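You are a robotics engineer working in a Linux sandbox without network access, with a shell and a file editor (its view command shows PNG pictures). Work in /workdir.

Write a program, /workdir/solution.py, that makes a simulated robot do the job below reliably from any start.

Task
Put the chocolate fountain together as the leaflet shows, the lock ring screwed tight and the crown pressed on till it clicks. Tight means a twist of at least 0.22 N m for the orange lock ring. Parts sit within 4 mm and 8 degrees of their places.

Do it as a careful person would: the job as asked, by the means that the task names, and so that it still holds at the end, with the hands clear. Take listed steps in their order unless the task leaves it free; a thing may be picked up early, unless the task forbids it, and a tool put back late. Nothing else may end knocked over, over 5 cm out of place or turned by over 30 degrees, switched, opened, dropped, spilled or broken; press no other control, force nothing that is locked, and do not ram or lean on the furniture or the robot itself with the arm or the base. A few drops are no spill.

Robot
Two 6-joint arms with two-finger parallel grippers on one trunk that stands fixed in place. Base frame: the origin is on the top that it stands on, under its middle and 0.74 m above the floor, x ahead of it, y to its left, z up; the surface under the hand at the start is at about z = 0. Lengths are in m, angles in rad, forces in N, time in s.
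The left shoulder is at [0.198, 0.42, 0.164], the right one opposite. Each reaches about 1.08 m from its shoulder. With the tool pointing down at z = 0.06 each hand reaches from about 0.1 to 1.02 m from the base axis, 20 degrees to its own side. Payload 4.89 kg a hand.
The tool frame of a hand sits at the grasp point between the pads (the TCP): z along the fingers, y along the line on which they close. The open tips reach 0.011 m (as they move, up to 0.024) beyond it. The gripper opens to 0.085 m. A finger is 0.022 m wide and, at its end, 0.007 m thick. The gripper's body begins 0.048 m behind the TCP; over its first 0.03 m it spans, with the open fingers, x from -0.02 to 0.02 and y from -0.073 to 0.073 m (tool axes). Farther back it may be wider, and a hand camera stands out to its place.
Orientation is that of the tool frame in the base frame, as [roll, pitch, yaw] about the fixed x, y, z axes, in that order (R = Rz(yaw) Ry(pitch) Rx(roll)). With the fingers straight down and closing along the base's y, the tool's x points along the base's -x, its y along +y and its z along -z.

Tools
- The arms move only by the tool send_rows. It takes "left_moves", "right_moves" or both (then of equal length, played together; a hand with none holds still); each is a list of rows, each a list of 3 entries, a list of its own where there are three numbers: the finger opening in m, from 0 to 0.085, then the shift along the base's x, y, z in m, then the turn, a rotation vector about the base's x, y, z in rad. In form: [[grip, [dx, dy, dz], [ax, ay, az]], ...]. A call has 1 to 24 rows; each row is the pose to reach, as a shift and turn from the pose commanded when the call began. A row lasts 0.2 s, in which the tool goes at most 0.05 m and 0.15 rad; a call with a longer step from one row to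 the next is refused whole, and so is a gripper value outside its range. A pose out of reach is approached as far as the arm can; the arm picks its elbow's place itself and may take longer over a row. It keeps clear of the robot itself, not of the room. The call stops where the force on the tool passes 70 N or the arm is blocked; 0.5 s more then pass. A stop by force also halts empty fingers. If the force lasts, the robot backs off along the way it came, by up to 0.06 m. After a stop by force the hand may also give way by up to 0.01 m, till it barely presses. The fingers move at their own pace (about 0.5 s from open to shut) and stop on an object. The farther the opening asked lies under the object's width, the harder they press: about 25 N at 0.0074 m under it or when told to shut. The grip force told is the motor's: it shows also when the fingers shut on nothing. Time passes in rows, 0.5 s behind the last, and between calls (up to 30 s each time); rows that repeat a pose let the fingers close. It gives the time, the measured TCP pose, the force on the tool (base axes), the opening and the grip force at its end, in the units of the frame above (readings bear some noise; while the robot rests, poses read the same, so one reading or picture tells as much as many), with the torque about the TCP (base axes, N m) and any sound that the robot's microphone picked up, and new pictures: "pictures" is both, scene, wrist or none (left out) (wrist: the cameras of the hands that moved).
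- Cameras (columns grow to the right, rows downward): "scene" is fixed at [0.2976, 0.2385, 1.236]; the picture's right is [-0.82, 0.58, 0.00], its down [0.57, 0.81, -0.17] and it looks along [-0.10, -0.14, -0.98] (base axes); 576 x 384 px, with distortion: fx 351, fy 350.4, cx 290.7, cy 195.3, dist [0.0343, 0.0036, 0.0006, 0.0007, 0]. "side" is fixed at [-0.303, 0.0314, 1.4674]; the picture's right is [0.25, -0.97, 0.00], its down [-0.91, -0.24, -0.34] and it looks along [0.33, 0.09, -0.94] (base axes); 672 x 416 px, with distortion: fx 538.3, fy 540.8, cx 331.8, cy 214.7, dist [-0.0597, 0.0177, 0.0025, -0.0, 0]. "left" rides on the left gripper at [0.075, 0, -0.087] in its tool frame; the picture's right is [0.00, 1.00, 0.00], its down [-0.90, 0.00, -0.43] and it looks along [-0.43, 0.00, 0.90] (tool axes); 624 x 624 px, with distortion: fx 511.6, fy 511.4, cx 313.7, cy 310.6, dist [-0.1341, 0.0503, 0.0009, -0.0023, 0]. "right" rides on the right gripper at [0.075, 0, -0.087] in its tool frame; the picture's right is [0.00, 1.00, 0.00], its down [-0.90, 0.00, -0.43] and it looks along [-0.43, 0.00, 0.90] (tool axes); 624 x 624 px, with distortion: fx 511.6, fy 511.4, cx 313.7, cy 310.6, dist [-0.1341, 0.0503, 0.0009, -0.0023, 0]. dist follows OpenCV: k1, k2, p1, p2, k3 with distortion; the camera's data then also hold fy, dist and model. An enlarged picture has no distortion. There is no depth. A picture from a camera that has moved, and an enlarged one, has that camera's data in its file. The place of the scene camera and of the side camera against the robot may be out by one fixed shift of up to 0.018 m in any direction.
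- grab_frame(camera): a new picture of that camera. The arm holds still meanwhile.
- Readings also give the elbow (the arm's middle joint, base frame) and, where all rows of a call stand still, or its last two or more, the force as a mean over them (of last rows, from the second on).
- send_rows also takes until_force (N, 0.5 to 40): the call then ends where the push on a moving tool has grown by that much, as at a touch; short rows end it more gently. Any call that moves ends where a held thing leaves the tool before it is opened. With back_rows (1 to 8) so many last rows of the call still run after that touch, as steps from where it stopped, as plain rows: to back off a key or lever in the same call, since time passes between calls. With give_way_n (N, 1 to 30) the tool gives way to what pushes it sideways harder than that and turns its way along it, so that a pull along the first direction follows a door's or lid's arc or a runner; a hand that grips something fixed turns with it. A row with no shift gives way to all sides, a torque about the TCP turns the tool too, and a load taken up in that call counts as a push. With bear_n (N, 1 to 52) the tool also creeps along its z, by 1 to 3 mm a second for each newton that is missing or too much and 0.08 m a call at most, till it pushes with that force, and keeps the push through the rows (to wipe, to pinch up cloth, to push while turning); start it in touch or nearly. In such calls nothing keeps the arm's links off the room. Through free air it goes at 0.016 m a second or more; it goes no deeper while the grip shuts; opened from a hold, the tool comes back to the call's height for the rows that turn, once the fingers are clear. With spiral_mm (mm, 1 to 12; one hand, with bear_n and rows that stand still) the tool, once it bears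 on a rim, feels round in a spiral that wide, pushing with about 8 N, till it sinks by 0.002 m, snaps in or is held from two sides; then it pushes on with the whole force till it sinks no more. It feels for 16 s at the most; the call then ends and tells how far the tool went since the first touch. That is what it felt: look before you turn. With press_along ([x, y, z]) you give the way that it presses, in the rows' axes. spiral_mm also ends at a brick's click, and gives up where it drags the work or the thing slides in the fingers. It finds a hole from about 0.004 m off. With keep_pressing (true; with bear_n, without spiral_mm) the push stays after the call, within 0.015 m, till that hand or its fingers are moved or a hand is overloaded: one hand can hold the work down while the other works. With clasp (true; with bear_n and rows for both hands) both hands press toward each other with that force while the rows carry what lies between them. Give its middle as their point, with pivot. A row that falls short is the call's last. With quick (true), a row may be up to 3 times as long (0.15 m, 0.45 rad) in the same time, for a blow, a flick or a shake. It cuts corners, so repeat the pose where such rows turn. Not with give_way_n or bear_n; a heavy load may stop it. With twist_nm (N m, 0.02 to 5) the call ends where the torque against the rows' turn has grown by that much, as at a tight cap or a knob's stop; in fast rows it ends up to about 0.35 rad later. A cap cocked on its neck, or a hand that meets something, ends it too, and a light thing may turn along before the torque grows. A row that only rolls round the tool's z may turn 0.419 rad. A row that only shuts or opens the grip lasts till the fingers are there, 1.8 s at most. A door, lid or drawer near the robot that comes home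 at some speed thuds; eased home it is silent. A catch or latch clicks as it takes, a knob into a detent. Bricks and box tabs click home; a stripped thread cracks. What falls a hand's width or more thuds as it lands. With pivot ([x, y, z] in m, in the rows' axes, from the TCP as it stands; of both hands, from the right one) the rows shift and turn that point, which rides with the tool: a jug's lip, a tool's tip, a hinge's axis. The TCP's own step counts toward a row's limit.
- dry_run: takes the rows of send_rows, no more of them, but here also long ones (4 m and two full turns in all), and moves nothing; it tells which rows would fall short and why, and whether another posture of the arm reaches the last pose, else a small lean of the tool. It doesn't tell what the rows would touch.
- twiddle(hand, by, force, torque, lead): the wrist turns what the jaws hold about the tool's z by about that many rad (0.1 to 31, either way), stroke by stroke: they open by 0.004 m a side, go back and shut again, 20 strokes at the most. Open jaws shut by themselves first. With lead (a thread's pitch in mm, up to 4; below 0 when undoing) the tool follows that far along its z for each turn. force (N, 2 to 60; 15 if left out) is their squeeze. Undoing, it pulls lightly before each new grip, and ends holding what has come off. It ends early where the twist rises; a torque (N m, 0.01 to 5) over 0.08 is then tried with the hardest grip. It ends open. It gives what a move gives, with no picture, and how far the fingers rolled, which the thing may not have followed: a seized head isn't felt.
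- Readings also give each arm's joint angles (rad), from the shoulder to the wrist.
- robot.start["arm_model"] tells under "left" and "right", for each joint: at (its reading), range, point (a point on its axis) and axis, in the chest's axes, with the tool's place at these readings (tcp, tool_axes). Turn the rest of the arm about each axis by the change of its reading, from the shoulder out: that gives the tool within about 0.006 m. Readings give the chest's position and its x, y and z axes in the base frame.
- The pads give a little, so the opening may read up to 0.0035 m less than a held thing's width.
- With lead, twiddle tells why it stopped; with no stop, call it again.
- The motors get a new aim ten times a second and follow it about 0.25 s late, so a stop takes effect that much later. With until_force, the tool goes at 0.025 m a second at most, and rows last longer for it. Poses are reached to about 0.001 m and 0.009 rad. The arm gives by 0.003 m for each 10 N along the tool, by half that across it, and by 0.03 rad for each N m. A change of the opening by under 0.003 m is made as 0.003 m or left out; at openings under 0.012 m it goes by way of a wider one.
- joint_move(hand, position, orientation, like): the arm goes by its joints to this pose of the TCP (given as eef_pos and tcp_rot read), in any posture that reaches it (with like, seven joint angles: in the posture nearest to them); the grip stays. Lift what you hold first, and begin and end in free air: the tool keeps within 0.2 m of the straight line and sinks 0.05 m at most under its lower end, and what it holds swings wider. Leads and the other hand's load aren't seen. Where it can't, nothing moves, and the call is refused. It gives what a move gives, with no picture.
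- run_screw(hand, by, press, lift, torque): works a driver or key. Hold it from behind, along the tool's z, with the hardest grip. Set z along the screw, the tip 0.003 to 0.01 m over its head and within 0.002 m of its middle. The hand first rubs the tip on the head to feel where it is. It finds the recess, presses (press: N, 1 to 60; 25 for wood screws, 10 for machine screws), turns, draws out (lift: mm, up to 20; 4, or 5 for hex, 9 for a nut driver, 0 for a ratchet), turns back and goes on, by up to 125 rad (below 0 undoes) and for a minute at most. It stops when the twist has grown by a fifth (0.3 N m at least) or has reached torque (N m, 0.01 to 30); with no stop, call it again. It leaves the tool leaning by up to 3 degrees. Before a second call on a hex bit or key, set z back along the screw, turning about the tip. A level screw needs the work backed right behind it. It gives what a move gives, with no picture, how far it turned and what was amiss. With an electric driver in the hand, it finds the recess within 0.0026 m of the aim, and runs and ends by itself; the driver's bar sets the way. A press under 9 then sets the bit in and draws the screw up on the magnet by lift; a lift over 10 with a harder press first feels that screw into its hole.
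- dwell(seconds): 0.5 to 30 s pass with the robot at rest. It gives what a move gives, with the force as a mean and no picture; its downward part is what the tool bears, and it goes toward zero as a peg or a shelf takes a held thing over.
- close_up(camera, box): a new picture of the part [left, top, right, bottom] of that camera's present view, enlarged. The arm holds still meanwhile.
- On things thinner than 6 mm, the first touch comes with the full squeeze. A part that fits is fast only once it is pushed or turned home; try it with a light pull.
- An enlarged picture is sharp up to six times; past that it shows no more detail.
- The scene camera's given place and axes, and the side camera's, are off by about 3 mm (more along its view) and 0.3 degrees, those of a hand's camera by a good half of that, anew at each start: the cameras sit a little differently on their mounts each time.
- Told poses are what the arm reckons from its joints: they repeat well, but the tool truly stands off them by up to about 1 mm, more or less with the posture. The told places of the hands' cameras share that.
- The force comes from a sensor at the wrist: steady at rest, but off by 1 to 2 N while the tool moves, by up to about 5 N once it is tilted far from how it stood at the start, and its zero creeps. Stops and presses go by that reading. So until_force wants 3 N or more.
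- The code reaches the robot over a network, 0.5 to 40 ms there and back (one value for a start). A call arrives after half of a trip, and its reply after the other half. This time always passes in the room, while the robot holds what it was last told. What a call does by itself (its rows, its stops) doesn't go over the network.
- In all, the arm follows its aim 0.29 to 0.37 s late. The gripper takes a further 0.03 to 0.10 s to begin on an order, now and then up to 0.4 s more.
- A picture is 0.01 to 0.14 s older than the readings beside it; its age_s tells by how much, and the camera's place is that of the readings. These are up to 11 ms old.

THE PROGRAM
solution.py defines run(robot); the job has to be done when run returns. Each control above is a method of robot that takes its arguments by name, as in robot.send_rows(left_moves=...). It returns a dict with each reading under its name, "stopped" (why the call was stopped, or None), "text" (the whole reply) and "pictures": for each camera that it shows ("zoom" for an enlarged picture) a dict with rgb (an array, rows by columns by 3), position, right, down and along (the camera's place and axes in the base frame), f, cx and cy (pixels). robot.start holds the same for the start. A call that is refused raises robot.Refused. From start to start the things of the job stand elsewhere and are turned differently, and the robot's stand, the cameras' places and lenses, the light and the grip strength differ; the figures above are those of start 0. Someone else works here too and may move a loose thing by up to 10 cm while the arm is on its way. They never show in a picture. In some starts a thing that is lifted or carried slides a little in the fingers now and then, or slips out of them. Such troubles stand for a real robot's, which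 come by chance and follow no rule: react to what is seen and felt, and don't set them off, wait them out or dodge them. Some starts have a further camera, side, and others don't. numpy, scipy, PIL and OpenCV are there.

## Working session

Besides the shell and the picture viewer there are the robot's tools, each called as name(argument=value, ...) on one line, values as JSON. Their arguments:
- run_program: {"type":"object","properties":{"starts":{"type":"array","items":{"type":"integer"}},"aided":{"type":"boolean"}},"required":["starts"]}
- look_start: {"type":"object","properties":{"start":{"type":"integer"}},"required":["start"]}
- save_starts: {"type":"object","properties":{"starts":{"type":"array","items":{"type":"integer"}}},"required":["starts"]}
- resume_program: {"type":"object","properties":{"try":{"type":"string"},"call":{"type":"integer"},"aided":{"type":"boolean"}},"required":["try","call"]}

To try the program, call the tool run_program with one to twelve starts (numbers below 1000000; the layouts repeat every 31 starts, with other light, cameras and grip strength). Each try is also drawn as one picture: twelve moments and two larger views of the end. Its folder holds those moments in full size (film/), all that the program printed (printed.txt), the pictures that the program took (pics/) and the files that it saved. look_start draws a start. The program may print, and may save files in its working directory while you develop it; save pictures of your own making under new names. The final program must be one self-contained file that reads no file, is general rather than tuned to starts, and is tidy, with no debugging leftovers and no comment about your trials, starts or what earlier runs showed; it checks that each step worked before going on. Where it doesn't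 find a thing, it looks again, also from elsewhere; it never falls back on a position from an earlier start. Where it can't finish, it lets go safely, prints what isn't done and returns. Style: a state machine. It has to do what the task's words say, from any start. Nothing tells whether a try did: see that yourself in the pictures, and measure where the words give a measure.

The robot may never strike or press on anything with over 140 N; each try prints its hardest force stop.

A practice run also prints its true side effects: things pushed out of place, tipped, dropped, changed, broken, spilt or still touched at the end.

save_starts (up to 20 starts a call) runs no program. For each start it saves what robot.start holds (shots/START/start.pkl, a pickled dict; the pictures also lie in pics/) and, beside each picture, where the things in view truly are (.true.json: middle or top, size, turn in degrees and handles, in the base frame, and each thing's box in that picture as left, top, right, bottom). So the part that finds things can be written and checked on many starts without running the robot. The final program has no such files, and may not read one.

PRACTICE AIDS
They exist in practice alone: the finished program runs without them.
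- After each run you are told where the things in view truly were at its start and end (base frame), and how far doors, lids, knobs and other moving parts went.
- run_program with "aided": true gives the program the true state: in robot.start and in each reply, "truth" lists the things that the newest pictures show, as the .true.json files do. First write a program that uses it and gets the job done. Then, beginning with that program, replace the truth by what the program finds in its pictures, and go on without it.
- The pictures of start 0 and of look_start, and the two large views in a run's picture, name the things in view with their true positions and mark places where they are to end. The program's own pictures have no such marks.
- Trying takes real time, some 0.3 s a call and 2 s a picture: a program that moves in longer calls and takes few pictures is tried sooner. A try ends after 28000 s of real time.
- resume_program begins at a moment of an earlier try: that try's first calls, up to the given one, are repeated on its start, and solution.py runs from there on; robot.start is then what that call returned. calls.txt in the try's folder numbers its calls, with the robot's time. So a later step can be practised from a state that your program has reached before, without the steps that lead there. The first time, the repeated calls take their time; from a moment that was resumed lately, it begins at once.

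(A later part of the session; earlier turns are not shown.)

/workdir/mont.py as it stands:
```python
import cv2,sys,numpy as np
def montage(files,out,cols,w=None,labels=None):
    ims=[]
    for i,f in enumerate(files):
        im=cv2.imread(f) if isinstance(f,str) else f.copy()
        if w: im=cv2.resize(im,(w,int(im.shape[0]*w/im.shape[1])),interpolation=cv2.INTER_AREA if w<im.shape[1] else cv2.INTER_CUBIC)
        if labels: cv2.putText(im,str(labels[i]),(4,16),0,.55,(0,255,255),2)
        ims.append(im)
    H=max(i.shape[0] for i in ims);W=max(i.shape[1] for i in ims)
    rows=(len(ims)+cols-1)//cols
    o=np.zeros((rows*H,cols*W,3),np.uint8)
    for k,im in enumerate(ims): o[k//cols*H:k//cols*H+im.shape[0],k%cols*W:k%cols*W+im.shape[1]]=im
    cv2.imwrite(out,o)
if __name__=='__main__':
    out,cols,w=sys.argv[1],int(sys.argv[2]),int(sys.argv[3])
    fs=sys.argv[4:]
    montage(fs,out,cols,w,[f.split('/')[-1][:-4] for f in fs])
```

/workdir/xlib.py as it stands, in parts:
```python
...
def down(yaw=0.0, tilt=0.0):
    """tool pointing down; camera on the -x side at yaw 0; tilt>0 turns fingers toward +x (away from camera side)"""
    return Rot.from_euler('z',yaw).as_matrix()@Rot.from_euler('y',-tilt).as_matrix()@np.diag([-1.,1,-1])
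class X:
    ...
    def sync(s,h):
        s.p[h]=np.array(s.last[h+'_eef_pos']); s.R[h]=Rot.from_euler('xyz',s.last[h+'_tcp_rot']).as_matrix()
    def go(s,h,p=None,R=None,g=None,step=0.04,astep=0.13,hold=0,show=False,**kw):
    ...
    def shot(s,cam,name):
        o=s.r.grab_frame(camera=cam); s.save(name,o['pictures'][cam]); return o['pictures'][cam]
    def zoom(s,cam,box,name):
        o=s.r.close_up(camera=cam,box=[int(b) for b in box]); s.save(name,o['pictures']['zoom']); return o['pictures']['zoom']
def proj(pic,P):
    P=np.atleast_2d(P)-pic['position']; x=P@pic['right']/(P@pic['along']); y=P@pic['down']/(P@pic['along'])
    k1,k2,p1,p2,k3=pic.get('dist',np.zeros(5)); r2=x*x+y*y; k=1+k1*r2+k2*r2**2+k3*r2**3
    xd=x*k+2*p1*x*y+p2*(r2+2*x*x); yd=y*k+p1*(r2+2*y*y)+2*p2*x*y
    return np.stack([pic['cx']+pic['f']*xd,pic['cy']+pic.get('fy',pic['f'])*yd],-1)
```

View /workdir/m.png

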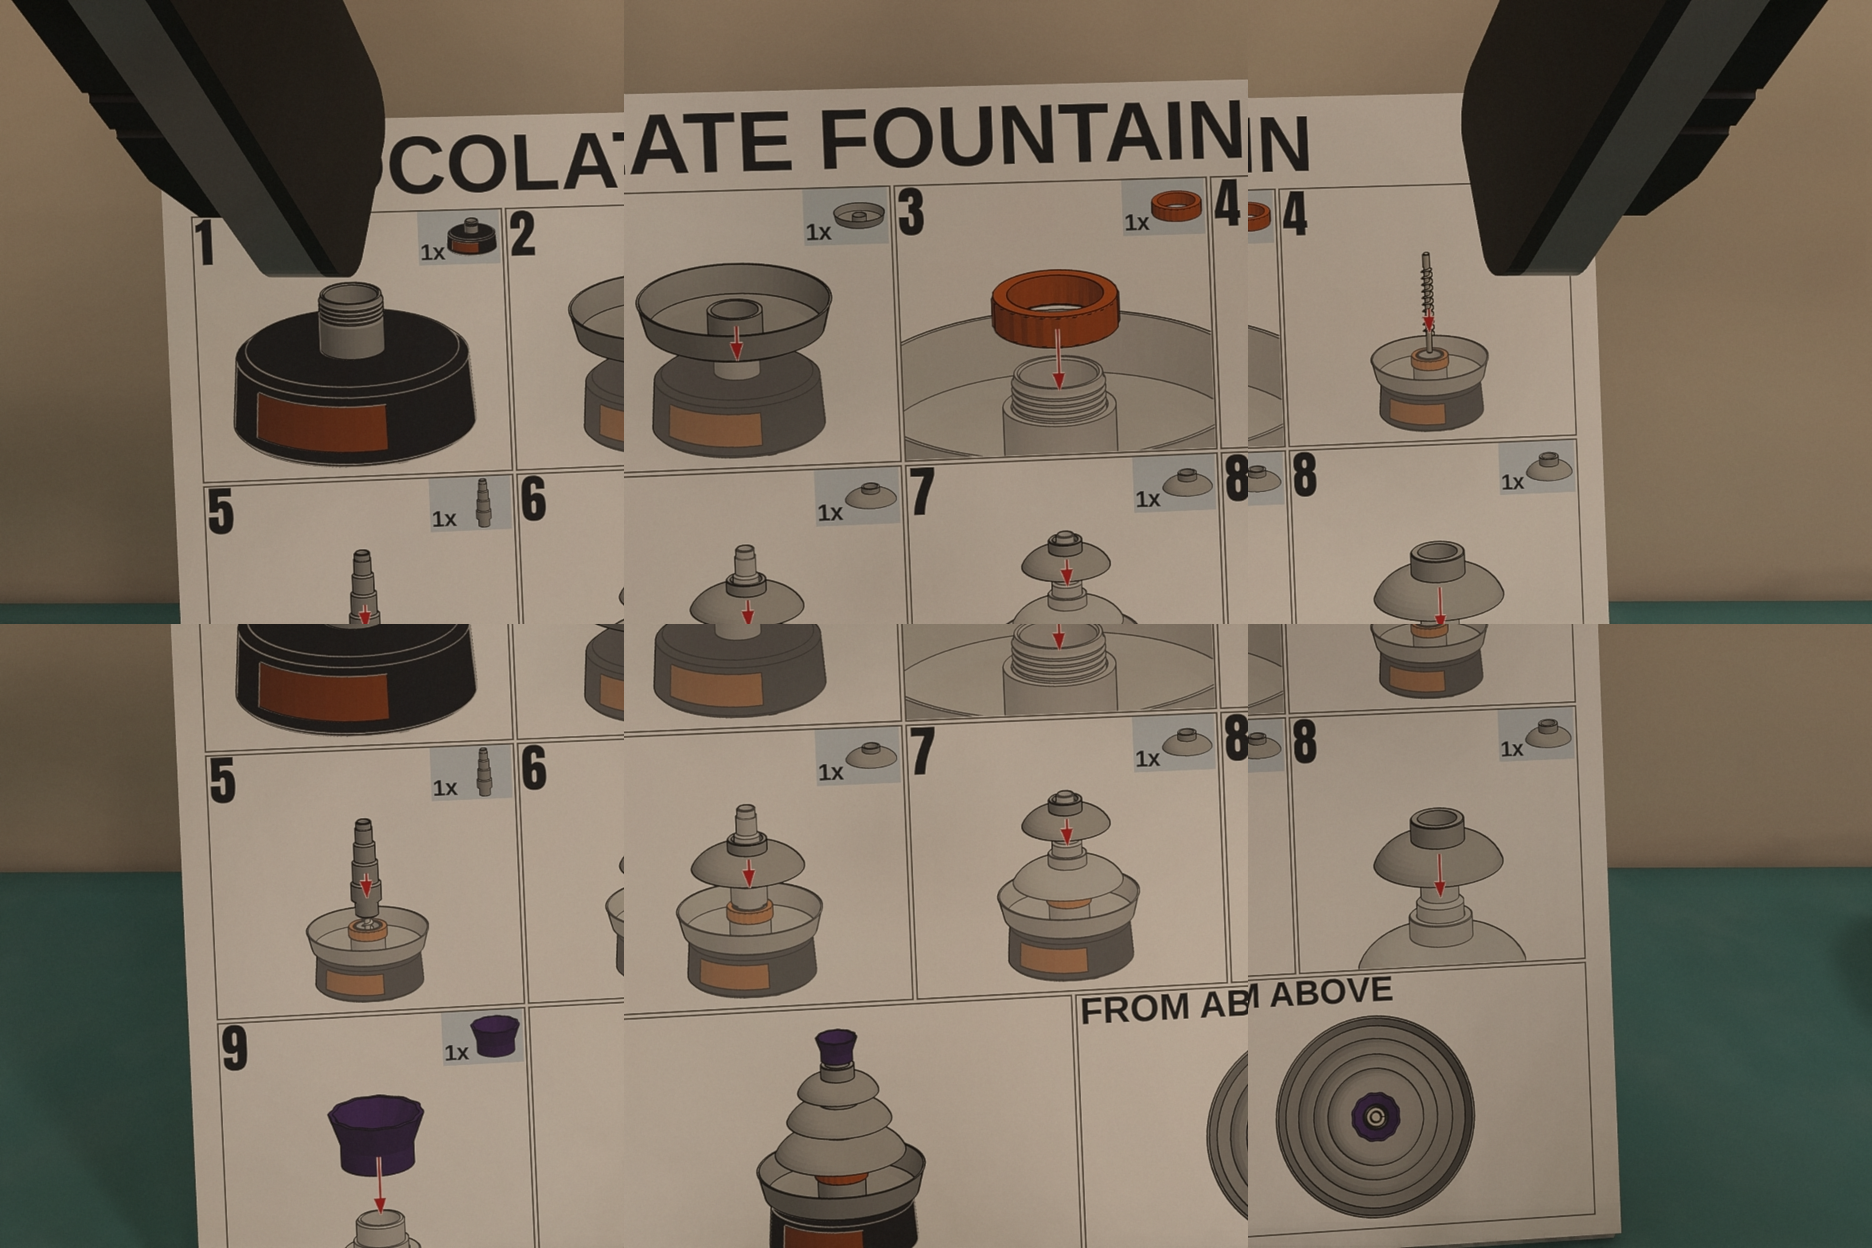

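```bash
cd /workdir; cat > ex2.py <<'E'
def run(robot):
    x=X(robot)
    T={t['name']:t for t in robot.start['truth']}
    CAM=np.array([0.075,0,-0.087])
    def view(h,name,el,az,dist,tag):
        t=T[name]; c=np.array(t['centre'])
        R=down(az,el-0.4445)
        al=R@np.array([-0.43,0,0.903])
        p=c-al*dist-R@CAM
        print(name,tag,p.round(3))
        x.go(h,p,R,hold=2)
        pic=x.shot(h,'tmp')
        uv=proj(pic,c)[0]; r=max(t['size'])*0.62/dist*pic['f']; r=max(r,52)
        x.zoom(h,[max(0,uv[0]-r),max(0,uv[1]-r),min(624,uv[0]+r),min(624,uv[1]+r)],name.split()[0 if 'tier' in name else -1]+'_'+tag)
    x.go('left',[0.5,0.5,0.35],down(0,0))
    for n in ['white auger','medium tier','small tier','large tier','fountain base']:
        view('right',n,0,0,0.33,'top')
        view('right',n,0.9,1.3 if n not in('medium tier','small tier') else 2.0,0.36,'obl')
    x.go('right',[0.45,-0.4,0.35],down(0,0))
    for n in ['fountain column','fountain basin','orange lock ring','purple crown']:
        view('left',n,0,0,0.33,'top')
        view('left',n,0.9,-1.2,0.36,'obl')
    pickle.dump(T,open('T.pkl','wb'))
E
cat xlib.py ex2.py > solution.py
```

```text
(no output)
```

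run_program(starts=[9], aided=true)

```text
start 9: the program ran to its end; ended at 65 s after 56 calls; force stops 0; side effects: none; picture: runs/004_start9/film.png
truly, at the start (base frame, m): fountain base middle [0.326, 0.129, 0.046], turned 153.0 degrees; fountain basin middle [0.266, 0.401, 0.016], turned -147.0 degrees; white auger middle [0.472, -0.126, 0.082], turned -107.0 degrees; fountain column middle [0.483, 0.281, 0.071], turned 44.0 degrees; large tier middle [0.331, -0.075, 0.018], turned -114.0 degrees; medium tier middle [0.43, -0.283, 0.017], turned 124.0 degrees; small tier middle [0.151, -0.191, 0.015], turned 63.0 degrees; orange lock ring middle [0.516, 0.447, 0.007], turned -50.0 degrees; purple crown middle [0.498, 0.081, 0.012], turned 60.0 degrees; leaflet middle [0.676, 0.239, 0.133], turned -88.0 degrees; milk pan middle [0.68, -0.41, 0.049], turned -90.0 degrees; drying block middle [0.483, -0.092, 0.015], turned -107.0 degrees
truly, at the end (base frame, m): fountain base middle [0.326, 0.129, 0.046], turned 153.0 degrees; fountain basin middle [0.266, 0.401, 0.016], turned -147.0 degrees; white auger middle [0.472, -0.126, 0.082], turned -107.0 degrees; fountain column middle [0.483, 0.281, 0.071], turned 44.0 degrees; large tier middle [0.331, -0.075, 0.018], turned -114.0 degrees; medium tier middle [0.43, -0.283, 0.017], turned 124.0 degrees; small tier middle [0.151, -0.191, 0.015], turned 63.0 degrees; orange lock ring middle [0.516, 0.447, 0.007], turned -50.0 degrees; purple crown middle [0.498, 0.081, 0.012], turned 60.0 degrees; leaflet middle [0.676, 0.239, 0.133], turned -88.0 degrees; drying block middle [0.483, -0.092, 0.015], turned -107.0 degrees; milk pan middle [0.68, -0.41, 0.049], turned -90.0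 degrees
white auger top [ 0.502 -0.126  0.301]
white auger obl [ 0.425 -0.296  0.261]
medium tier top [ 0.46  -0.283  0.236]
medium tier obl [ 0.503 -0.443  0.196]
small tier top [ 0.181 -0.191  0.234]
small tier obl [ 0.224 -0.351  0.194]
short right [-0.0186  0.0697  0.0179] time: 22.5
left_eef_pos: [0.4999, 0.4995, 0.3498]
left_tcp_rot: [3.141, 0.0, 3.141]
left_ft_force: [0.3, -0.1, 0.7]
left_moment: [0.01, 0.04, 0.0]
left_grip_width: 0.0852
left_grip_force: 0.0
left_joint angles: [-0.483, -0.155, 0.0, 1.705, 1.552, 1.571, -0.483]
left_elbow: [0.0049, 0.3829, 0.5839]
r
large tier top [ 0.361 -0.075  0.237]
large tier obl [ 0.284 -0.245  0.197]
fountain base top [0.356 0.129 0.265]
fountain base obl [ 0.279 -0.041  0.225]
fountain column top [0.513 0.281 0.29 ]
fountain column obl [0.419 0.445 0.25 ]
fountain basin top [0.296 0.401 0.235]
fountain basin obl [0.202 0.565 0.195]
short left [ 0.0301 -0.0522  0.0134] time: 50.9
left_eef_pos: [0.2322, 0.5132, 0.2081]
left_tcp_rot: [-3.016, 0.183, 2.335]
left_ft_force: [-0.6, -0.8, 1.0]
left_moment: [0.15, -0.07, 0.03]
left_grip_width: 0.0852
left_grip_force: 0.1
left_joint angles: [-1.384, -0.838, 0.0, 2.367, 1.319, 1.497, -2.21]
left_elbow: [0.008, 0.1081, 0.448
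orange lock ring top [0.546 0.447 0.226]
orange lock ring obl [0.452 0.611 0.186]
purple crown top [0.528 0.081 0.231]
purple crown obl [0.434 0.245 0.191]
```

```bash
cd /workdir; python3 -c "
from mont import *
N=['base','basin','ring','auger','column','large','medium','small','crown']
R='runs/004_start9/'
montage([cv2.imread(R+n+'_top.png')[::-1,::-1].copy() for n in N],'m.png',3,500,N)
montage([cv2.imread(R+n+'_obl.png')[::-1,::-1].copy() for n in N],'m2.png',3,500,N)
"
```

```text
(no output)
```

View /workdir/m.png

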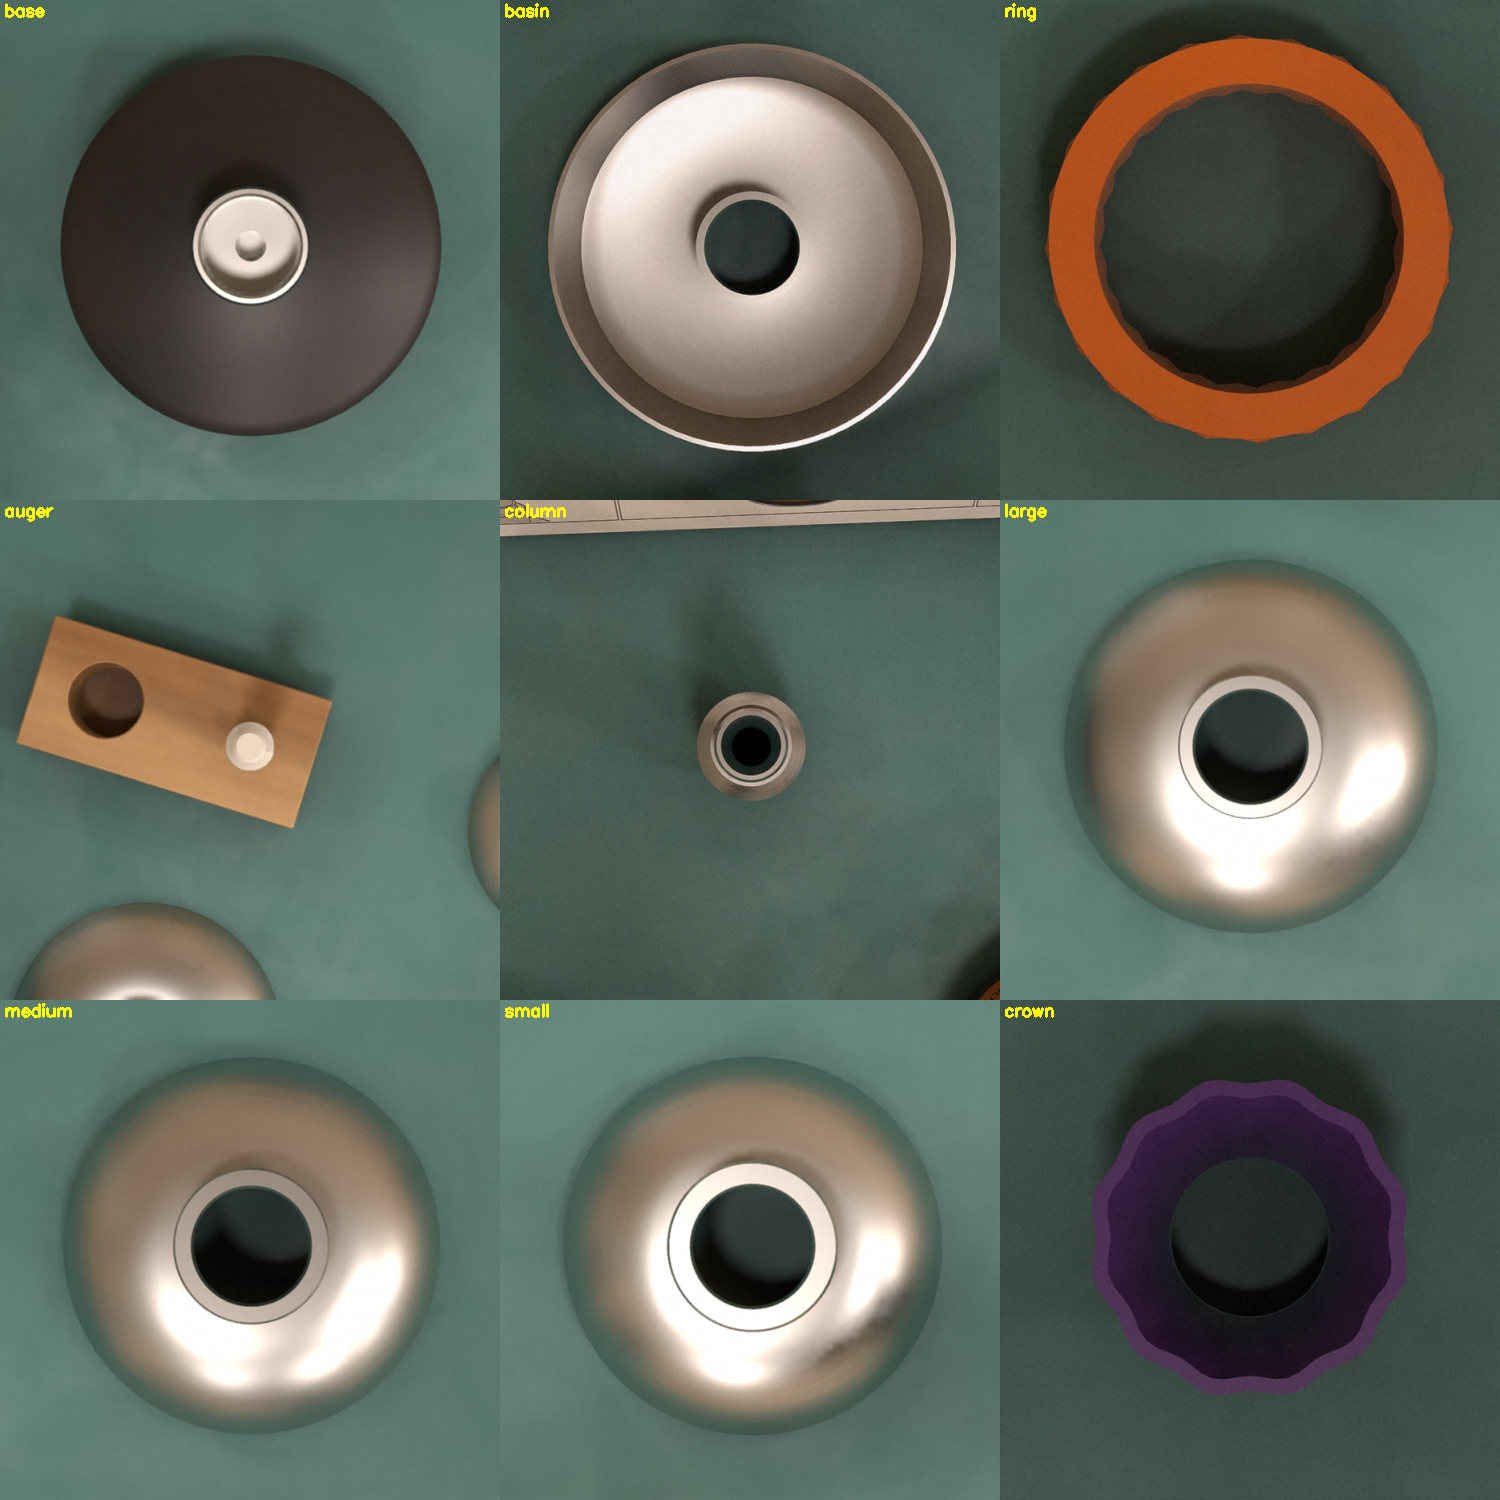

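View /workdir/m2.png

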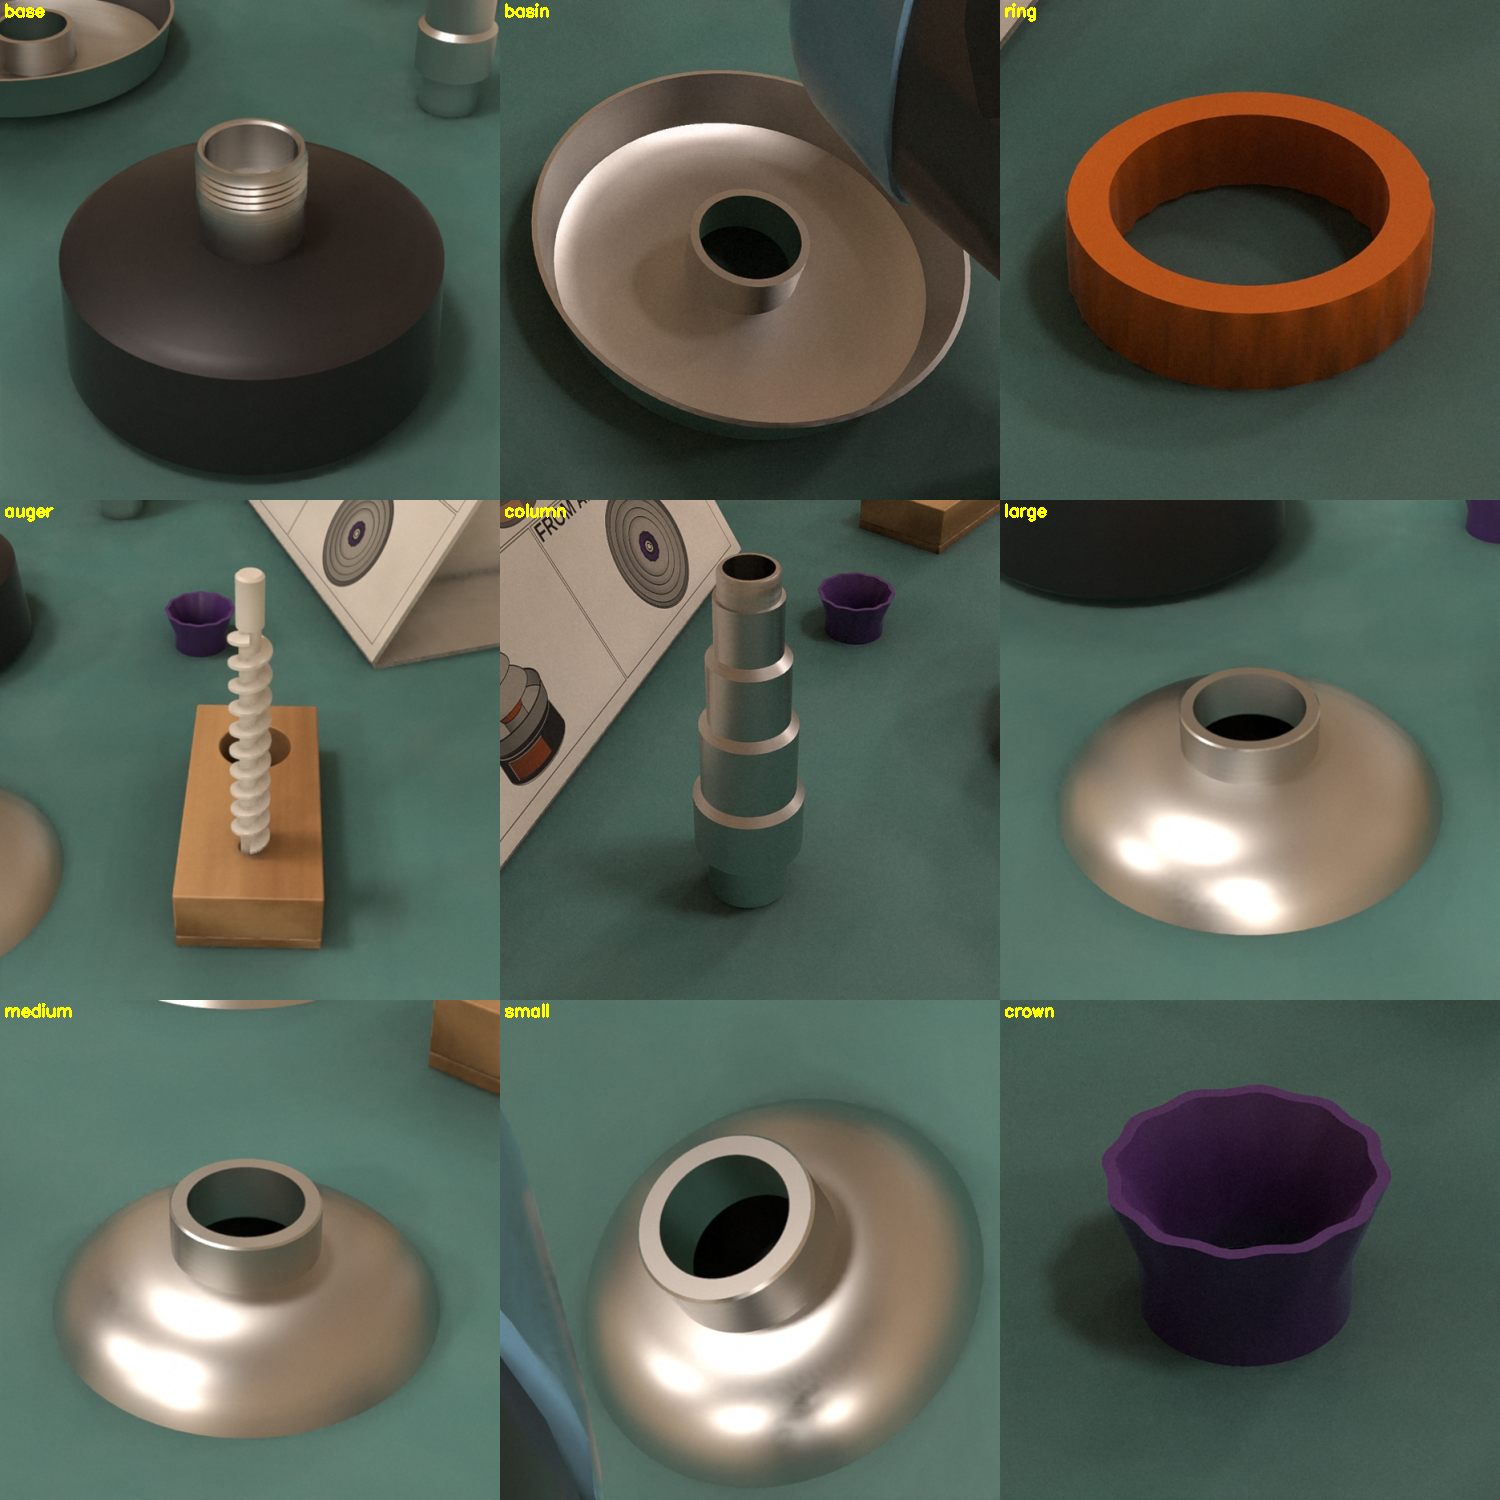

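```bash
cd /workdir; cat > meas.py <<'E'
import cv2,pickle,numpy as np
from xlib import proj
from scipy.ndimage import map_coordinates,maximum_filter
from scipy.optimize import minimize
from scipy.signal import find_peaks
R='runs/004_start9/'
T=pickle.load(open(R+'T.pkl','rb'))
names={n.split()[0 if 'tier' in n else -1]:n for n in T}
def load(n,tag):
    p=pickle.load(open(R+f'{n}_{tag}.pkl','rb'));im=cv2.imread(R+f'{n}_{tag}.png').astype(np.float32)
    im=cv2.GaussianBlur(np.log(im+10),(0,0),0.8)
    p['gx']=cv2.Sobel(im,cv2.CV_32F,1,0);p['gy']=cv2.Sobel(im,cv2.CV_32F,0,1);return p
A=np.linspace(0,2*np.pi,120,endpoint=False)
def score(p,c,r,z):
    P=np.stack([c[0]+r*np.cos(A),c[1]+r*np.sin(A),0*A+z],1);uv=proj(p,P)
    t=np.roll(uv,-1,0)-np.roll(uv,1,0);t/=np.linalg.norm(t,axis=1)[:,None]+1e-9
    m=uv.astype(np.float32)[None]
    gx=cv2.remap(p['gx'],m,None,cv2.INTER_LINEAR)[0];gy=cv2.remap(p['gy'],m,None,cv2.INTER_LINEAR)[0]
    gn=np.linalg.norm(gx*t[:,1:]-gy*t[:,:1],axis=1);gt=np.linalg.norm(gx*t[:,:1]+gy*t[:,1:],axis=1)
    return np.mean(np.sqrt(np.maximum(gn-2*gt,0)))
for n in ['base','basin','ring','auger','column','large','medium','small','crown']:
    t=T[names[n]];zt=t['foot_top_z'][1];Rm=t['size'][0]/2
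    p=load(n,'top');q=load(n,'obl');rs=np.arange(0.002,Rm+0.003,0.0001)
    def f(c):
        s=np.array([score(p,c,r,zt) for r in rs[::2]]);return -np.sum(s**4)
    c=np.array(t['centre'][:2]);c=minimize(f,c,method='Nelder-Mead',options=dict(initial_simplex=[c,c+[.001,0],c+[0,.001]],xatol=3e-5,fatol=1e9)).x
    s=np.array([score(p,c,r,zt) for r in rs]);pk=find_peaks(s,height=0.25,prominence=0.08)[0]
    print(n,'off',((c-t['centre'][:2])*1e3).round(1),'camh',round(p['position'][2]-zt,4),'top radii @ztop',[(round(rs[k]*1e3,1),round(s[k],2)) for k in pk])
    r0=rs[pk[np.argmax(s[pk])]] if n not in('base','large','medium','small') else rs[[k for k in pk if rs[k]>0.012][0]]
    # re-centre oblique on top circle
    best=max(((sum(score(q,c+[a,b],rs[k],zt) for k in pk),a,b) for a in np.arange(-.003,.003,.0002) for b in np.arange(-.003,.003,.0002)))
    c2=c+best[1:]
    zs=np.arange(-0.002,zt+0.003,0.0004);r2=rs[::3]
    S=np.array([[score(q,c2,r,z) for r in r2] for z in zs])
    I=np.argwhere((S==maximum_filter(S,5))&(S>0.2));I=sorted(I,key=lambda i:-S[tuple(i)])[:16]
    print('    obl',np.round(np.array(best[1:])*1e3,1),sorted([(round(zs[i]*1e3,1),round(r2[j]*1e3,1),round(S[i,j],2)) for i,j in I]))
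E
python3 meas.py | sed 's/np.float[0-9]*(\([^)]*\))/\1/g'
```

```text
base off [ 0.9 -0.6] camh 0.2836 top radii @ztop [(5.1, 1.13), (11.1, 0.38), (15.3, 0.53), (16.4, 1.19), (17.2, 1.75), (18.9, 2.4), (19.7, 0.99), (62.4, 1.44)]
    obl [-1.  -1.6] [(51.6, 71.3, 1.01), (67.6, 2.3, 0.64), (68.4, 4.1, 0.69), (70.4, 2.3, 0.7), (71.6, 4.1, 0.75), (72.8, 2.6, 0.7), (80.4, 20.0, 0.79), (82.4, 20.0, 0.67), (85.2, 19.7, 0.66), (86.4, 20.0, 0.65), (89.2, 20.0, 0.85), (90.4, 21.5, 0.67), (92.0, 16.4, 1.14), (93.2, 14.6, 0.68), (93.2, 18.5, 0.89), (93.6, 17.6, 0.84)]
basin off [ 0.8 -0.9] camh 0.3172 top radii @ztop [(13.6, 0.38), (19.9, 2.61), (23.4, 0.78), (27.0, 0.36), (71.2, 1.58), (72.4, 0.28), (83.0, 1.58), (85.2, 1.98)]
    obl [ 0.  -0.8] [(-2.0, 3.2, 0.66), (-1.6, 22.4, 0.69), (1.6, 20.3, 0.72), (2.8, 80.0, 0.64), (5.2, 8.6, 0.6), (6.0, 77.0, 1.27), (8.4, 15.2, 0.62), (8.8, 74.6, 0.87), (11.2, 12.8, 0.83), (17.2, 24.5, 0.61), (19.6, 22.4, 1.1), (22.0, 20.6, 2.48), (22.0, 23.9, 0.86), (24.8, 22.1, 0.99), (31.2, 83.0, 0.96), (31.2, 85.1, 1.34)]
ring off [ 1.1 -0.5] camh 0.3242 top radii @ztop [(19.4, 0.67), (20.5, 1.41), (26.5, 1.29)]
    obl [ 0.2 -2.4] [(-2.0, 24.8, 0.37), (0.0, 21.2, 0.35), (0.0, 26.6, 0.52), (0.8, 20.3, 0.4), (1.6, 19.4, 0.37), (2.8, 13.4, 0.32), (2.8, 17.9, 0.32), (4.4, 15.8, 0.42), (5.6, 10.7, 0.36), (6.8, 12.5, 0.41), (9.2, 26.9, 0.38), (11.6, 23.9, 0.57), (14.0, 20.6, 1.78), (14.0, 26.6, 1.48), (16.4, 23.3, 0.63), (16.8, 16.7, 0.43)]
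auger off [ 0.9 -0.6] camh 0.2555 top radii @ztop [(3.9, 0.63), (7.3, 1.43)]
    obl [-1.  -0.4] [(29.6, 3.5, 0.47), (31.6, 5.6, 0.55), (33.6, 7.1, 0.46), (35.2, 8.3, 0.49), (42.4, 7.4, 0.42), (62.0, 7.7, 0.42), (71.6, 7.7, 0.44), (80.0, 9.2, 0.44), (82.0, 7.7, 0.72), (82.4, 10.7, 0.46), (92.0, 7.7, 0.45), (111.6, 7.7, 0.43), (121.6, 8.0, 0.47), (131.6, 8.0, 0.6), (137.2, 5.0, 0.42), (156.0, 5.0, 1.14)]
column off [ 0.8 -0.4] camh 0.2607 top radii @ztop [(5.5, 1.97), (8.5, 2.29), (9.8, 1.29), (10.5, 1.57), (11.6, 1.43), (15.4, 1.2)]
    obl [ 0.4 -3. ] [(30.8, 3.5, 0.47), (47.6, 21.2, 0.97), (50.8, 18.2, 0.95), (79.6, 18.2, 0.86), (82.8, 15.2, 0.71), (108.0, 15.2, 0.91), (110.8, 11.9, 0.7), (132.0, 10.4, 0.7), (132.0, 11.9, 0.82), (135.2, 4.4, 0.44), (136.0, 2.9, 0.48), (136.8, 18.2, 0.42), (140.0, 4.7, 0.85), (142.0, 8.6, 2.64), (144.0, 5.0, 0.79), (144.8, 3.8, 0.73)]
large off [ 0.6 -0.2] camh 0.3121 top radii @ztop [(18.2, 2.23), (22.3, 1.44), (22.9, 1.04), (54.5, 0.35), (58.9, 0.74)]
    obl [-0.6 -0.4] [(0.0, 65.6, 0.56), (18.4, 19.1, 0.86), (19.6, 17.6, 0.83), (20.0, 2.3, 0.65), (23.2, 2.0, 0.61), (24.8, 4.1, 0.59), (25.6, 9.8, 0.71), (27.2, 7.7, 1.11), (28.8, 5.3, 0.59), (29.6, 4.4, 0.58), (30.4, 3.2, 0.52), (32.8, 14.6, 0.77), (34.0, 20.3, 0.58), (36.0, 18.2, 1.69), (36.0, 22.4, 0.89), (37.6, 20.0, 1.08)]
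medium off [ 0.5 -0.6] camh 0.3139 top radii @ztop [(14.6, 1.56), (15.3, 2.1), (19.3, 1.3), (19.9, 1.19), (41.5, 0.37), (47.8, 0.7)]
    obl [-1.   0.2] [(14.0, 17.9, 0.65), (16.8, 14.6, 0.62), (17.6, 13.7, 0.63), (18.8, 3.2, 0.6), (20.8, 9.5, 0.51), (22.4, 7.4, 0.68), (22.8, 2.3, 0.59), (24.4, 4.4, 1.06), (25.6, 2.9, 0.5), (26.0, 2.0, 0.53), (30.8, 18.2, 0.76), (31.2, 17.3, 0.75), (32.4, 20.0, 0.97), (32.8, 15.2, 2.16), (34.8, 17.3, 1.01), (36.0, 11.3, 0.64)]
small off [ 0.3 -0.9] camh 0.3158 top radii @ztop [(12.3, 2.32), (16.4, 1.77), (16.9, 1.29), (32.3, 0.33), (37.2, 0.74)]
    obl [-0.4 -0.2] [(9.6, 14.6, 0.65), (13.6, 12.2, 0.89), (14.0, 2.3, 0.46), (15.6, 3.2, 0.5), (16.8, 4.1, 0.52), (17.2, 9.8, 0.75), (19.6, 5.9, 0.51), (21.2, 7.1, 0.89), (24.0, 5.3, 0.45), (25.2, 4.4, 0.47), (26.0, 14.9, 0.7), (26.8, 3.2, 0.51), (28.0, 2.3, 0.46), (30.0, 12.2, 2.57), (30.0, 16.4, 1.29), (32.4, 17.6, 0.44)]
crown off [ 1.3 -0.1] camh 0.3193 top radii @ztop [(7.0, 0.3), (10.2, 1.16), (18.2, 0.48), (18.8, 0.44), (20.2, 0.36), (20.9, 0.37)]
    obl [ 0.2 -2.8] [(-1.6, 14.6, 0.41), (-0.4, 15.8, 0.52), (7.2, 2.3, 0.36), (9.2, 2.3, 0.32), (12.0, 3.8, 0.42), (13.6, 5.6, 0.31), (16.0, 11.3, 0.32), (16.8, 12.2, 0.32), (18.0, 13.7, 0.32), (18.8, 12.5, 0.34), (19.6, 15.5, 0.33), (20.8, 17.3, 0.31), (22.8, 17.3, 0.41), (24.0, 18.2, 0.59), (24.0, 20.9, 0.51), (26.0, 20.9, 0.31)]
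```

```bash
cd /workdir
cat >> xlib.py <<'E'
def rd(o,h,tag=''):
    extra={k:v for k,v in o.items() if k not in('text','pictures','truth','time','stopped') and not k.startswith(('left_','right_','chest'))}
    print(f"{tag} t={o['time']} p={o[h+'_eef_pos']} rot={o[h+'_tcp_rot']} F={o[h+'_ft_force']} M={o[h+'_moment']} w={o[h+'_grip_width']} gf={o[h+'_grip_force']} stop={o['stopped']}",extra)
def tr(x,*names):
    o=x.r.grab_frame(camera='side')
    for t in o['truth']:
        if any(n in t['name'] for n in names): print('   truth',t['name'],t['centre'],t['yaw'],t['tilt'],t['foot_top_z'],{k:v for k,v in t.items() if k not in('name','centre','size','yaw','tilt','foot_top_z','box')})
E
cat > ex3.py <<'E'
def run(robot):
    x=X(robot)
    T={t['name']:np.array(t['centre']) for t in robot.start['truth']}
    B=T['fountain base'][:2]; h='left'; V=down(0,0)
    c=T['fountain basin'][:2]
    x.go(h,[*c,0.30],V,0.07); x.go(h,[*c,0.06]); x.shot(h,'a0')
    rd(x.go(h,[*c,0.0295],step=0.01,hold=2),h,'at')
    rd(x.go(h,g=0.036,hold=3),h,'grip'); x.shot(h,'a1')
    rd(x.go(h,[*c,0.20],hold=3),h,'lift'); tr(x,'basin')
    x.go(h,[*B,0.20]); rd(x.go(h,[*B,0.128],hold=3),h,'above'); x.shot(h,'a2'); tr(x,'basin')
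    o=x.go(h,[*B,0.07],step=0.005,until_force=5); rd(o,h,'down'); print(o['text'][-400:]); tr(x,'basin','base')
    o=robot.send_rows(left_moves=[[0.036,[0,0,0],[0,0,0]]]*3,bear_n=10,spiral_mm=4); x.last=o; x.sync(h); rd(o,h,'spiral'); tr(x,'basin','base')
    x.shot(h,'a3')
    x.go(h,g=0.065,hold=2); x.go(h,[*B,0.2]); tr(x,'basin','base'); x.shot(h,'a4')
    c=T['orange lock ring'][:2]
    x.go(h,[*c,0.2],V,0.075);  x.go(h,[*c,0.06]);rd(x.go(h,[*c,0.023],step=0.01,hold=2),h,'at')
    rd(x.go(h,g=0.042,hold=3),h,'grip'); x.shot(h,'b1')
    rd(x.go(h,[*c,0.20],hold=3),h,'lift')
    x.go(h,[*B,0.20]); rd(x.go(h,[*B,0.122],hold=3),h,'above'); x.shot(h,'b2'); tr(x,'ring')
    o=x.go(h,[*B,0.09],step=0.004,until_force=4); rd(o,h,'down'); tr(x,'ring','base'); x.shot(h,'b3')
E
cat xlib.py ex3.py > solution.py
```

```text
(no output)
```

run_program(starts=[9], aided=true)

```text
start 9: the program ran to its end; ended at 52 s after 34 calls; force stops 0; side effects: cf ring is still touched; picture: runs/005_start9/film.png
truly, at the start (base frame, m): fountain base middle [0.326, 0.129, 0.046], turned 153.0 degrees; fountain basin middle [0.266, 0.401, 0.016], turned -147.0 degrees; white auger middle [0.472, -0.126, 0.082], turned -107.0 degrees; fountain column middle [0.483, 0.281, 0.071], turned 44.0 degrees; large tier middle [0.331, -0.075, 0.018], turned -114.0 degrees; medium tier middle [0.43, -0.283, 0.017], turned 124.0 degrees; small tier middle [0.151, -0.191, 0.015], turned 63.0 degrees; orange lock ring middle [0.516, 0.447, 0.007], turned -50.0 degrees; purple crown middle [0.498, 0.081, 0.012], turned 60.0 degrees; leaflet middle [0.676, 0.239, 0.133], turned -88.0 degrees; milk pan middle [0.68, -0.41, 0.049], turned -90.0 degrees; drying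 block middle [0.483, -0.092, 0.015], turned -107.0 degrees
truly, at the end (base frame, m): fountain base middle [0.326, 0.129, 0.046], turned 153.0 degrees; fountain basin middle [0.266, 0.401, 0.016], turned -147.0 degrees; white auger middle [0.472, -0.126, 0.082], turned -107.0 degrees; fountain column middle [0.483, 0.281, 0.071], turned 44.0 degrees; large tier middle [0.331, -0.075, 0.018], turned -114.0 degrees; medium tier middle [0.43, -0.283, 0.017], turned 124.0 degrees; small tier middle [0.151, -0.191, 0.015], turned 63.0 degrees; orange lock ring middle [0.326, 0.129, 0.09], turned -50.0 degrees; purple crown middle [0.498, 0.081, 0.012], turned 60.0 degrees; drying block middle [0.483, -0.092, 0.015], turned -107.0 degrees; milk pan middle [0.68, -0.41, 0.049], turned -90.0 degrees; leaflet middle [0.676, 0.239, 0.133], turned -88.0 degrees
 0.01] w=0.0372 gf=3.4 stop=None {"left joints allow a turn about the tool's z of": [3.491, -2.443], 'the left tool went since the first touch': [0.0011, -0.0013, 0.0004]}
   truth fountain base [0.326, 0.129, 0.046] 153.0 0 [0.0, 0.092] {}
   truth fountain basin [0.266, 0.401, 0.016] -147.0 0 [0.0, 0.031] {}
short left [-0.001  -0.0007 -0.003 ] time: 35.2
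left_eef_pos: [0.325, 0.1283, 0.197]
left_tcp_rot: [-3.14, 0.0, -3.14]
left_ft_force: [0.0, 0.8, -0.4]
left_moment: [-0.12, 0.0, -0.02]
left_grip_width: 0.0655
left_grip_force: 0.0
left_joint angles: [0.487, -0.227, 0.0, 2.161, 1.934, 1.569, 0.487]
left_elbow: [-0.0279, 0.459, 0.578]
righ
   truth fountain base [0.326, 0.129, 0.046] 153.0 0 [0.0, 0.092] {}
   truth fountain basin [0.266, 0.401, 0.016] -147.0 0 [0.0, 0.031] {}
at t=41.2 p=[0.5163, 0.4468, 0.0233] rot=[3.142, -0.002, -3.14] F=[-0.3, -0.1, 0.8] M=[0.01, -0.04, 0.02] w=0.0756 gf=0.1 stop=None {"left joints allow a turn about the tool's z of": [2.618, -3.316]}
grip t=43.0 p=[0.5163, 0.4468, 0.0234] rot=[3.142, 0.0, -3.14] F=[-0.4, -0.1, 1.1] M=[0.0, -0.03, 0.01] w=0.0536 gf=40.0 stop=None {"left joints allow a turn about the tool's z of": [2.618, -3.316]}
lift t=45.3 p=[0.5161, 0.4468, 0.2003] rot=[3.142, -0.002, -3.14] F=[0.0, 0.2, -0.4] M=[-0.06, -0.01, -0.01] w=0.0536 gf=40.0 stop=None {"left joints allow a turn about the tool's z of": [2.618, -3.316]}
above t=49.7 p=[0.326, 0.1287, 0.1221] rot=[3.142, -0.002, -3.14] F=[-0.3, -0.1, 0.8] M=[0.0, -0.02, 0.01] w=0.0536 gf=39.4 stop=None {"left joints allow a turn about the tool's z of": [3.491, -2.443]}
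   truth orange lock ring [0.326, 0.129, 0.106] -50.0 0 [0.099, 0.113] {}
STOP stopped in row 6 (left hand): the force on the tool changed by as much as was asked; the commanded pose now lies on the row's line, as far along as the tool got
down t=51.5 p=[0.3262, 0.1292, 0.1064] rot=[3.142, -0.002, -3.14] F=[0.2, 0.5, 0.9] M=[0.01, -0.04, 0.01] w=0.0536 gf=39.8 stop=stopped in row 6 (left hand): the force on the tool changed by as much as was asked; the commanded pose now lies on the row's line, as far along as the tool got {"left joints allow a turn about the tool's z of": [3.491, -2.443], 'stopped in row 6 (left hand)': "the force on the tool changed by as much as was asked; the commanded pose now lies on the row's line, as far along as the tool got"}
   truth fountain base [0.326, 0.129, 0.046] 153.0 0 [0.0, 0.092] {}
   truth orange lock ring [0.326, 0.129, 0.09] -50.0 0 [0.083, 0.097] {}
```

```bash
cd /workdir; cat > pr.sh <<'E'
#!/bin/bash
# print the printed.txt of a run compactly
d=${1:-$(ls -d runs/* | tail -1)}
sed -E 's/\{"(left|right) joints allow[^]]*\],? ?/{/; s/the commanded pose now lies[^{}]*//g' $d/printed.txt | cut -c1-${2:-330}
E
chmod +x pr.sh; ./pr.sh | head -24; cd runs/005_start9; python3 ../../mont.py ../../m.png 4 400 a0.png a1.png a2.png a3.png a4.png b1.png b2.png b3.png
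```

```text
short left [ 0.0001 -0.0003  0.0174] time: 4.5
left_eef_pos: [0.2661, 0.4007, 0.0774]
left_tcp_rot: [-3.14, -0.002, -3.141]
left_ft_force: [-0.2, -0.2, 0.7]
left_moment: [0.01, -0.04, 0.01]
left_grip_width: 0.0703
left_grip_force: 0.1
left_joint angles: [-0.613, -0.819, 0.0, 2.74, 1.92, 1.571, -0.611]
left_elbow: [-0.19, 0.2359, 0.455]
short left [ 0.0002 -0.0003  0.0479] time: 5.4
left_eef_pos: [0.2662, 0.4007, 0.0774]
left_tcp_rot: [-3.142, 0.0, -3.141]
left_ft_force: [-0.3, -0.2, 0.5]
left_moment: [0.01, -0.04, 0.01]
left_grip_width: 0.0703
left_grip_force: 0.1
left_joint angles: [-0.613, -0.82, 0.0, 2.74, 1.922, 1.571, -0.611]
left_elbow: [-0.1902, 0.236, 0.454]

at t=5.4 p=[0.2662, 0.4007, 0.0774] rot=[-3.142, 0.0, -3.141] F=[-0.3, -0.2, 0.5] M=[0.01, -0.04, 0.01] w=0.0703 gf=0.1 stop=None {'left hand out of reach, approached as far as the arm can': "row 1 (row 1: the arm would meet the robot's body; short by 0.01 m and 0.0 rad)", "left joints allow a turn about the tool's z of": [0.524
grip t=7.2 p=[0.2662, 0.4007, 0.0774] rot=[-3.142, 0.0, -3.141] F=[-0.3, 0.0, 0.8] M=[-0.01, -0.05, 0.01] w=0.0364 gf=0.1 stop=None {}
lift t=9.3 p=[0.2655, 0.4011, 0.1994] rot=[-3.142, 0.0, -3.141] F=[-0.1, 0.0, 0.2] M=[0.0, 0.0, -0.02] w=0.0364 gf=0.0 stop=None {}
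   truth fountain basin [0.266, 0.401, 0.016] -147.0 0 [0.0, 0.031] {}
above t=13.2 p=[0.3254, 0.1295, 0.1283] rot=[-3.14, 0.0, -3.141] F=[0.0, 0.1, 0.7] M=[-0.02, -0.02, 0.02] w=0.0364 gf=0.0 stop=None {}
```

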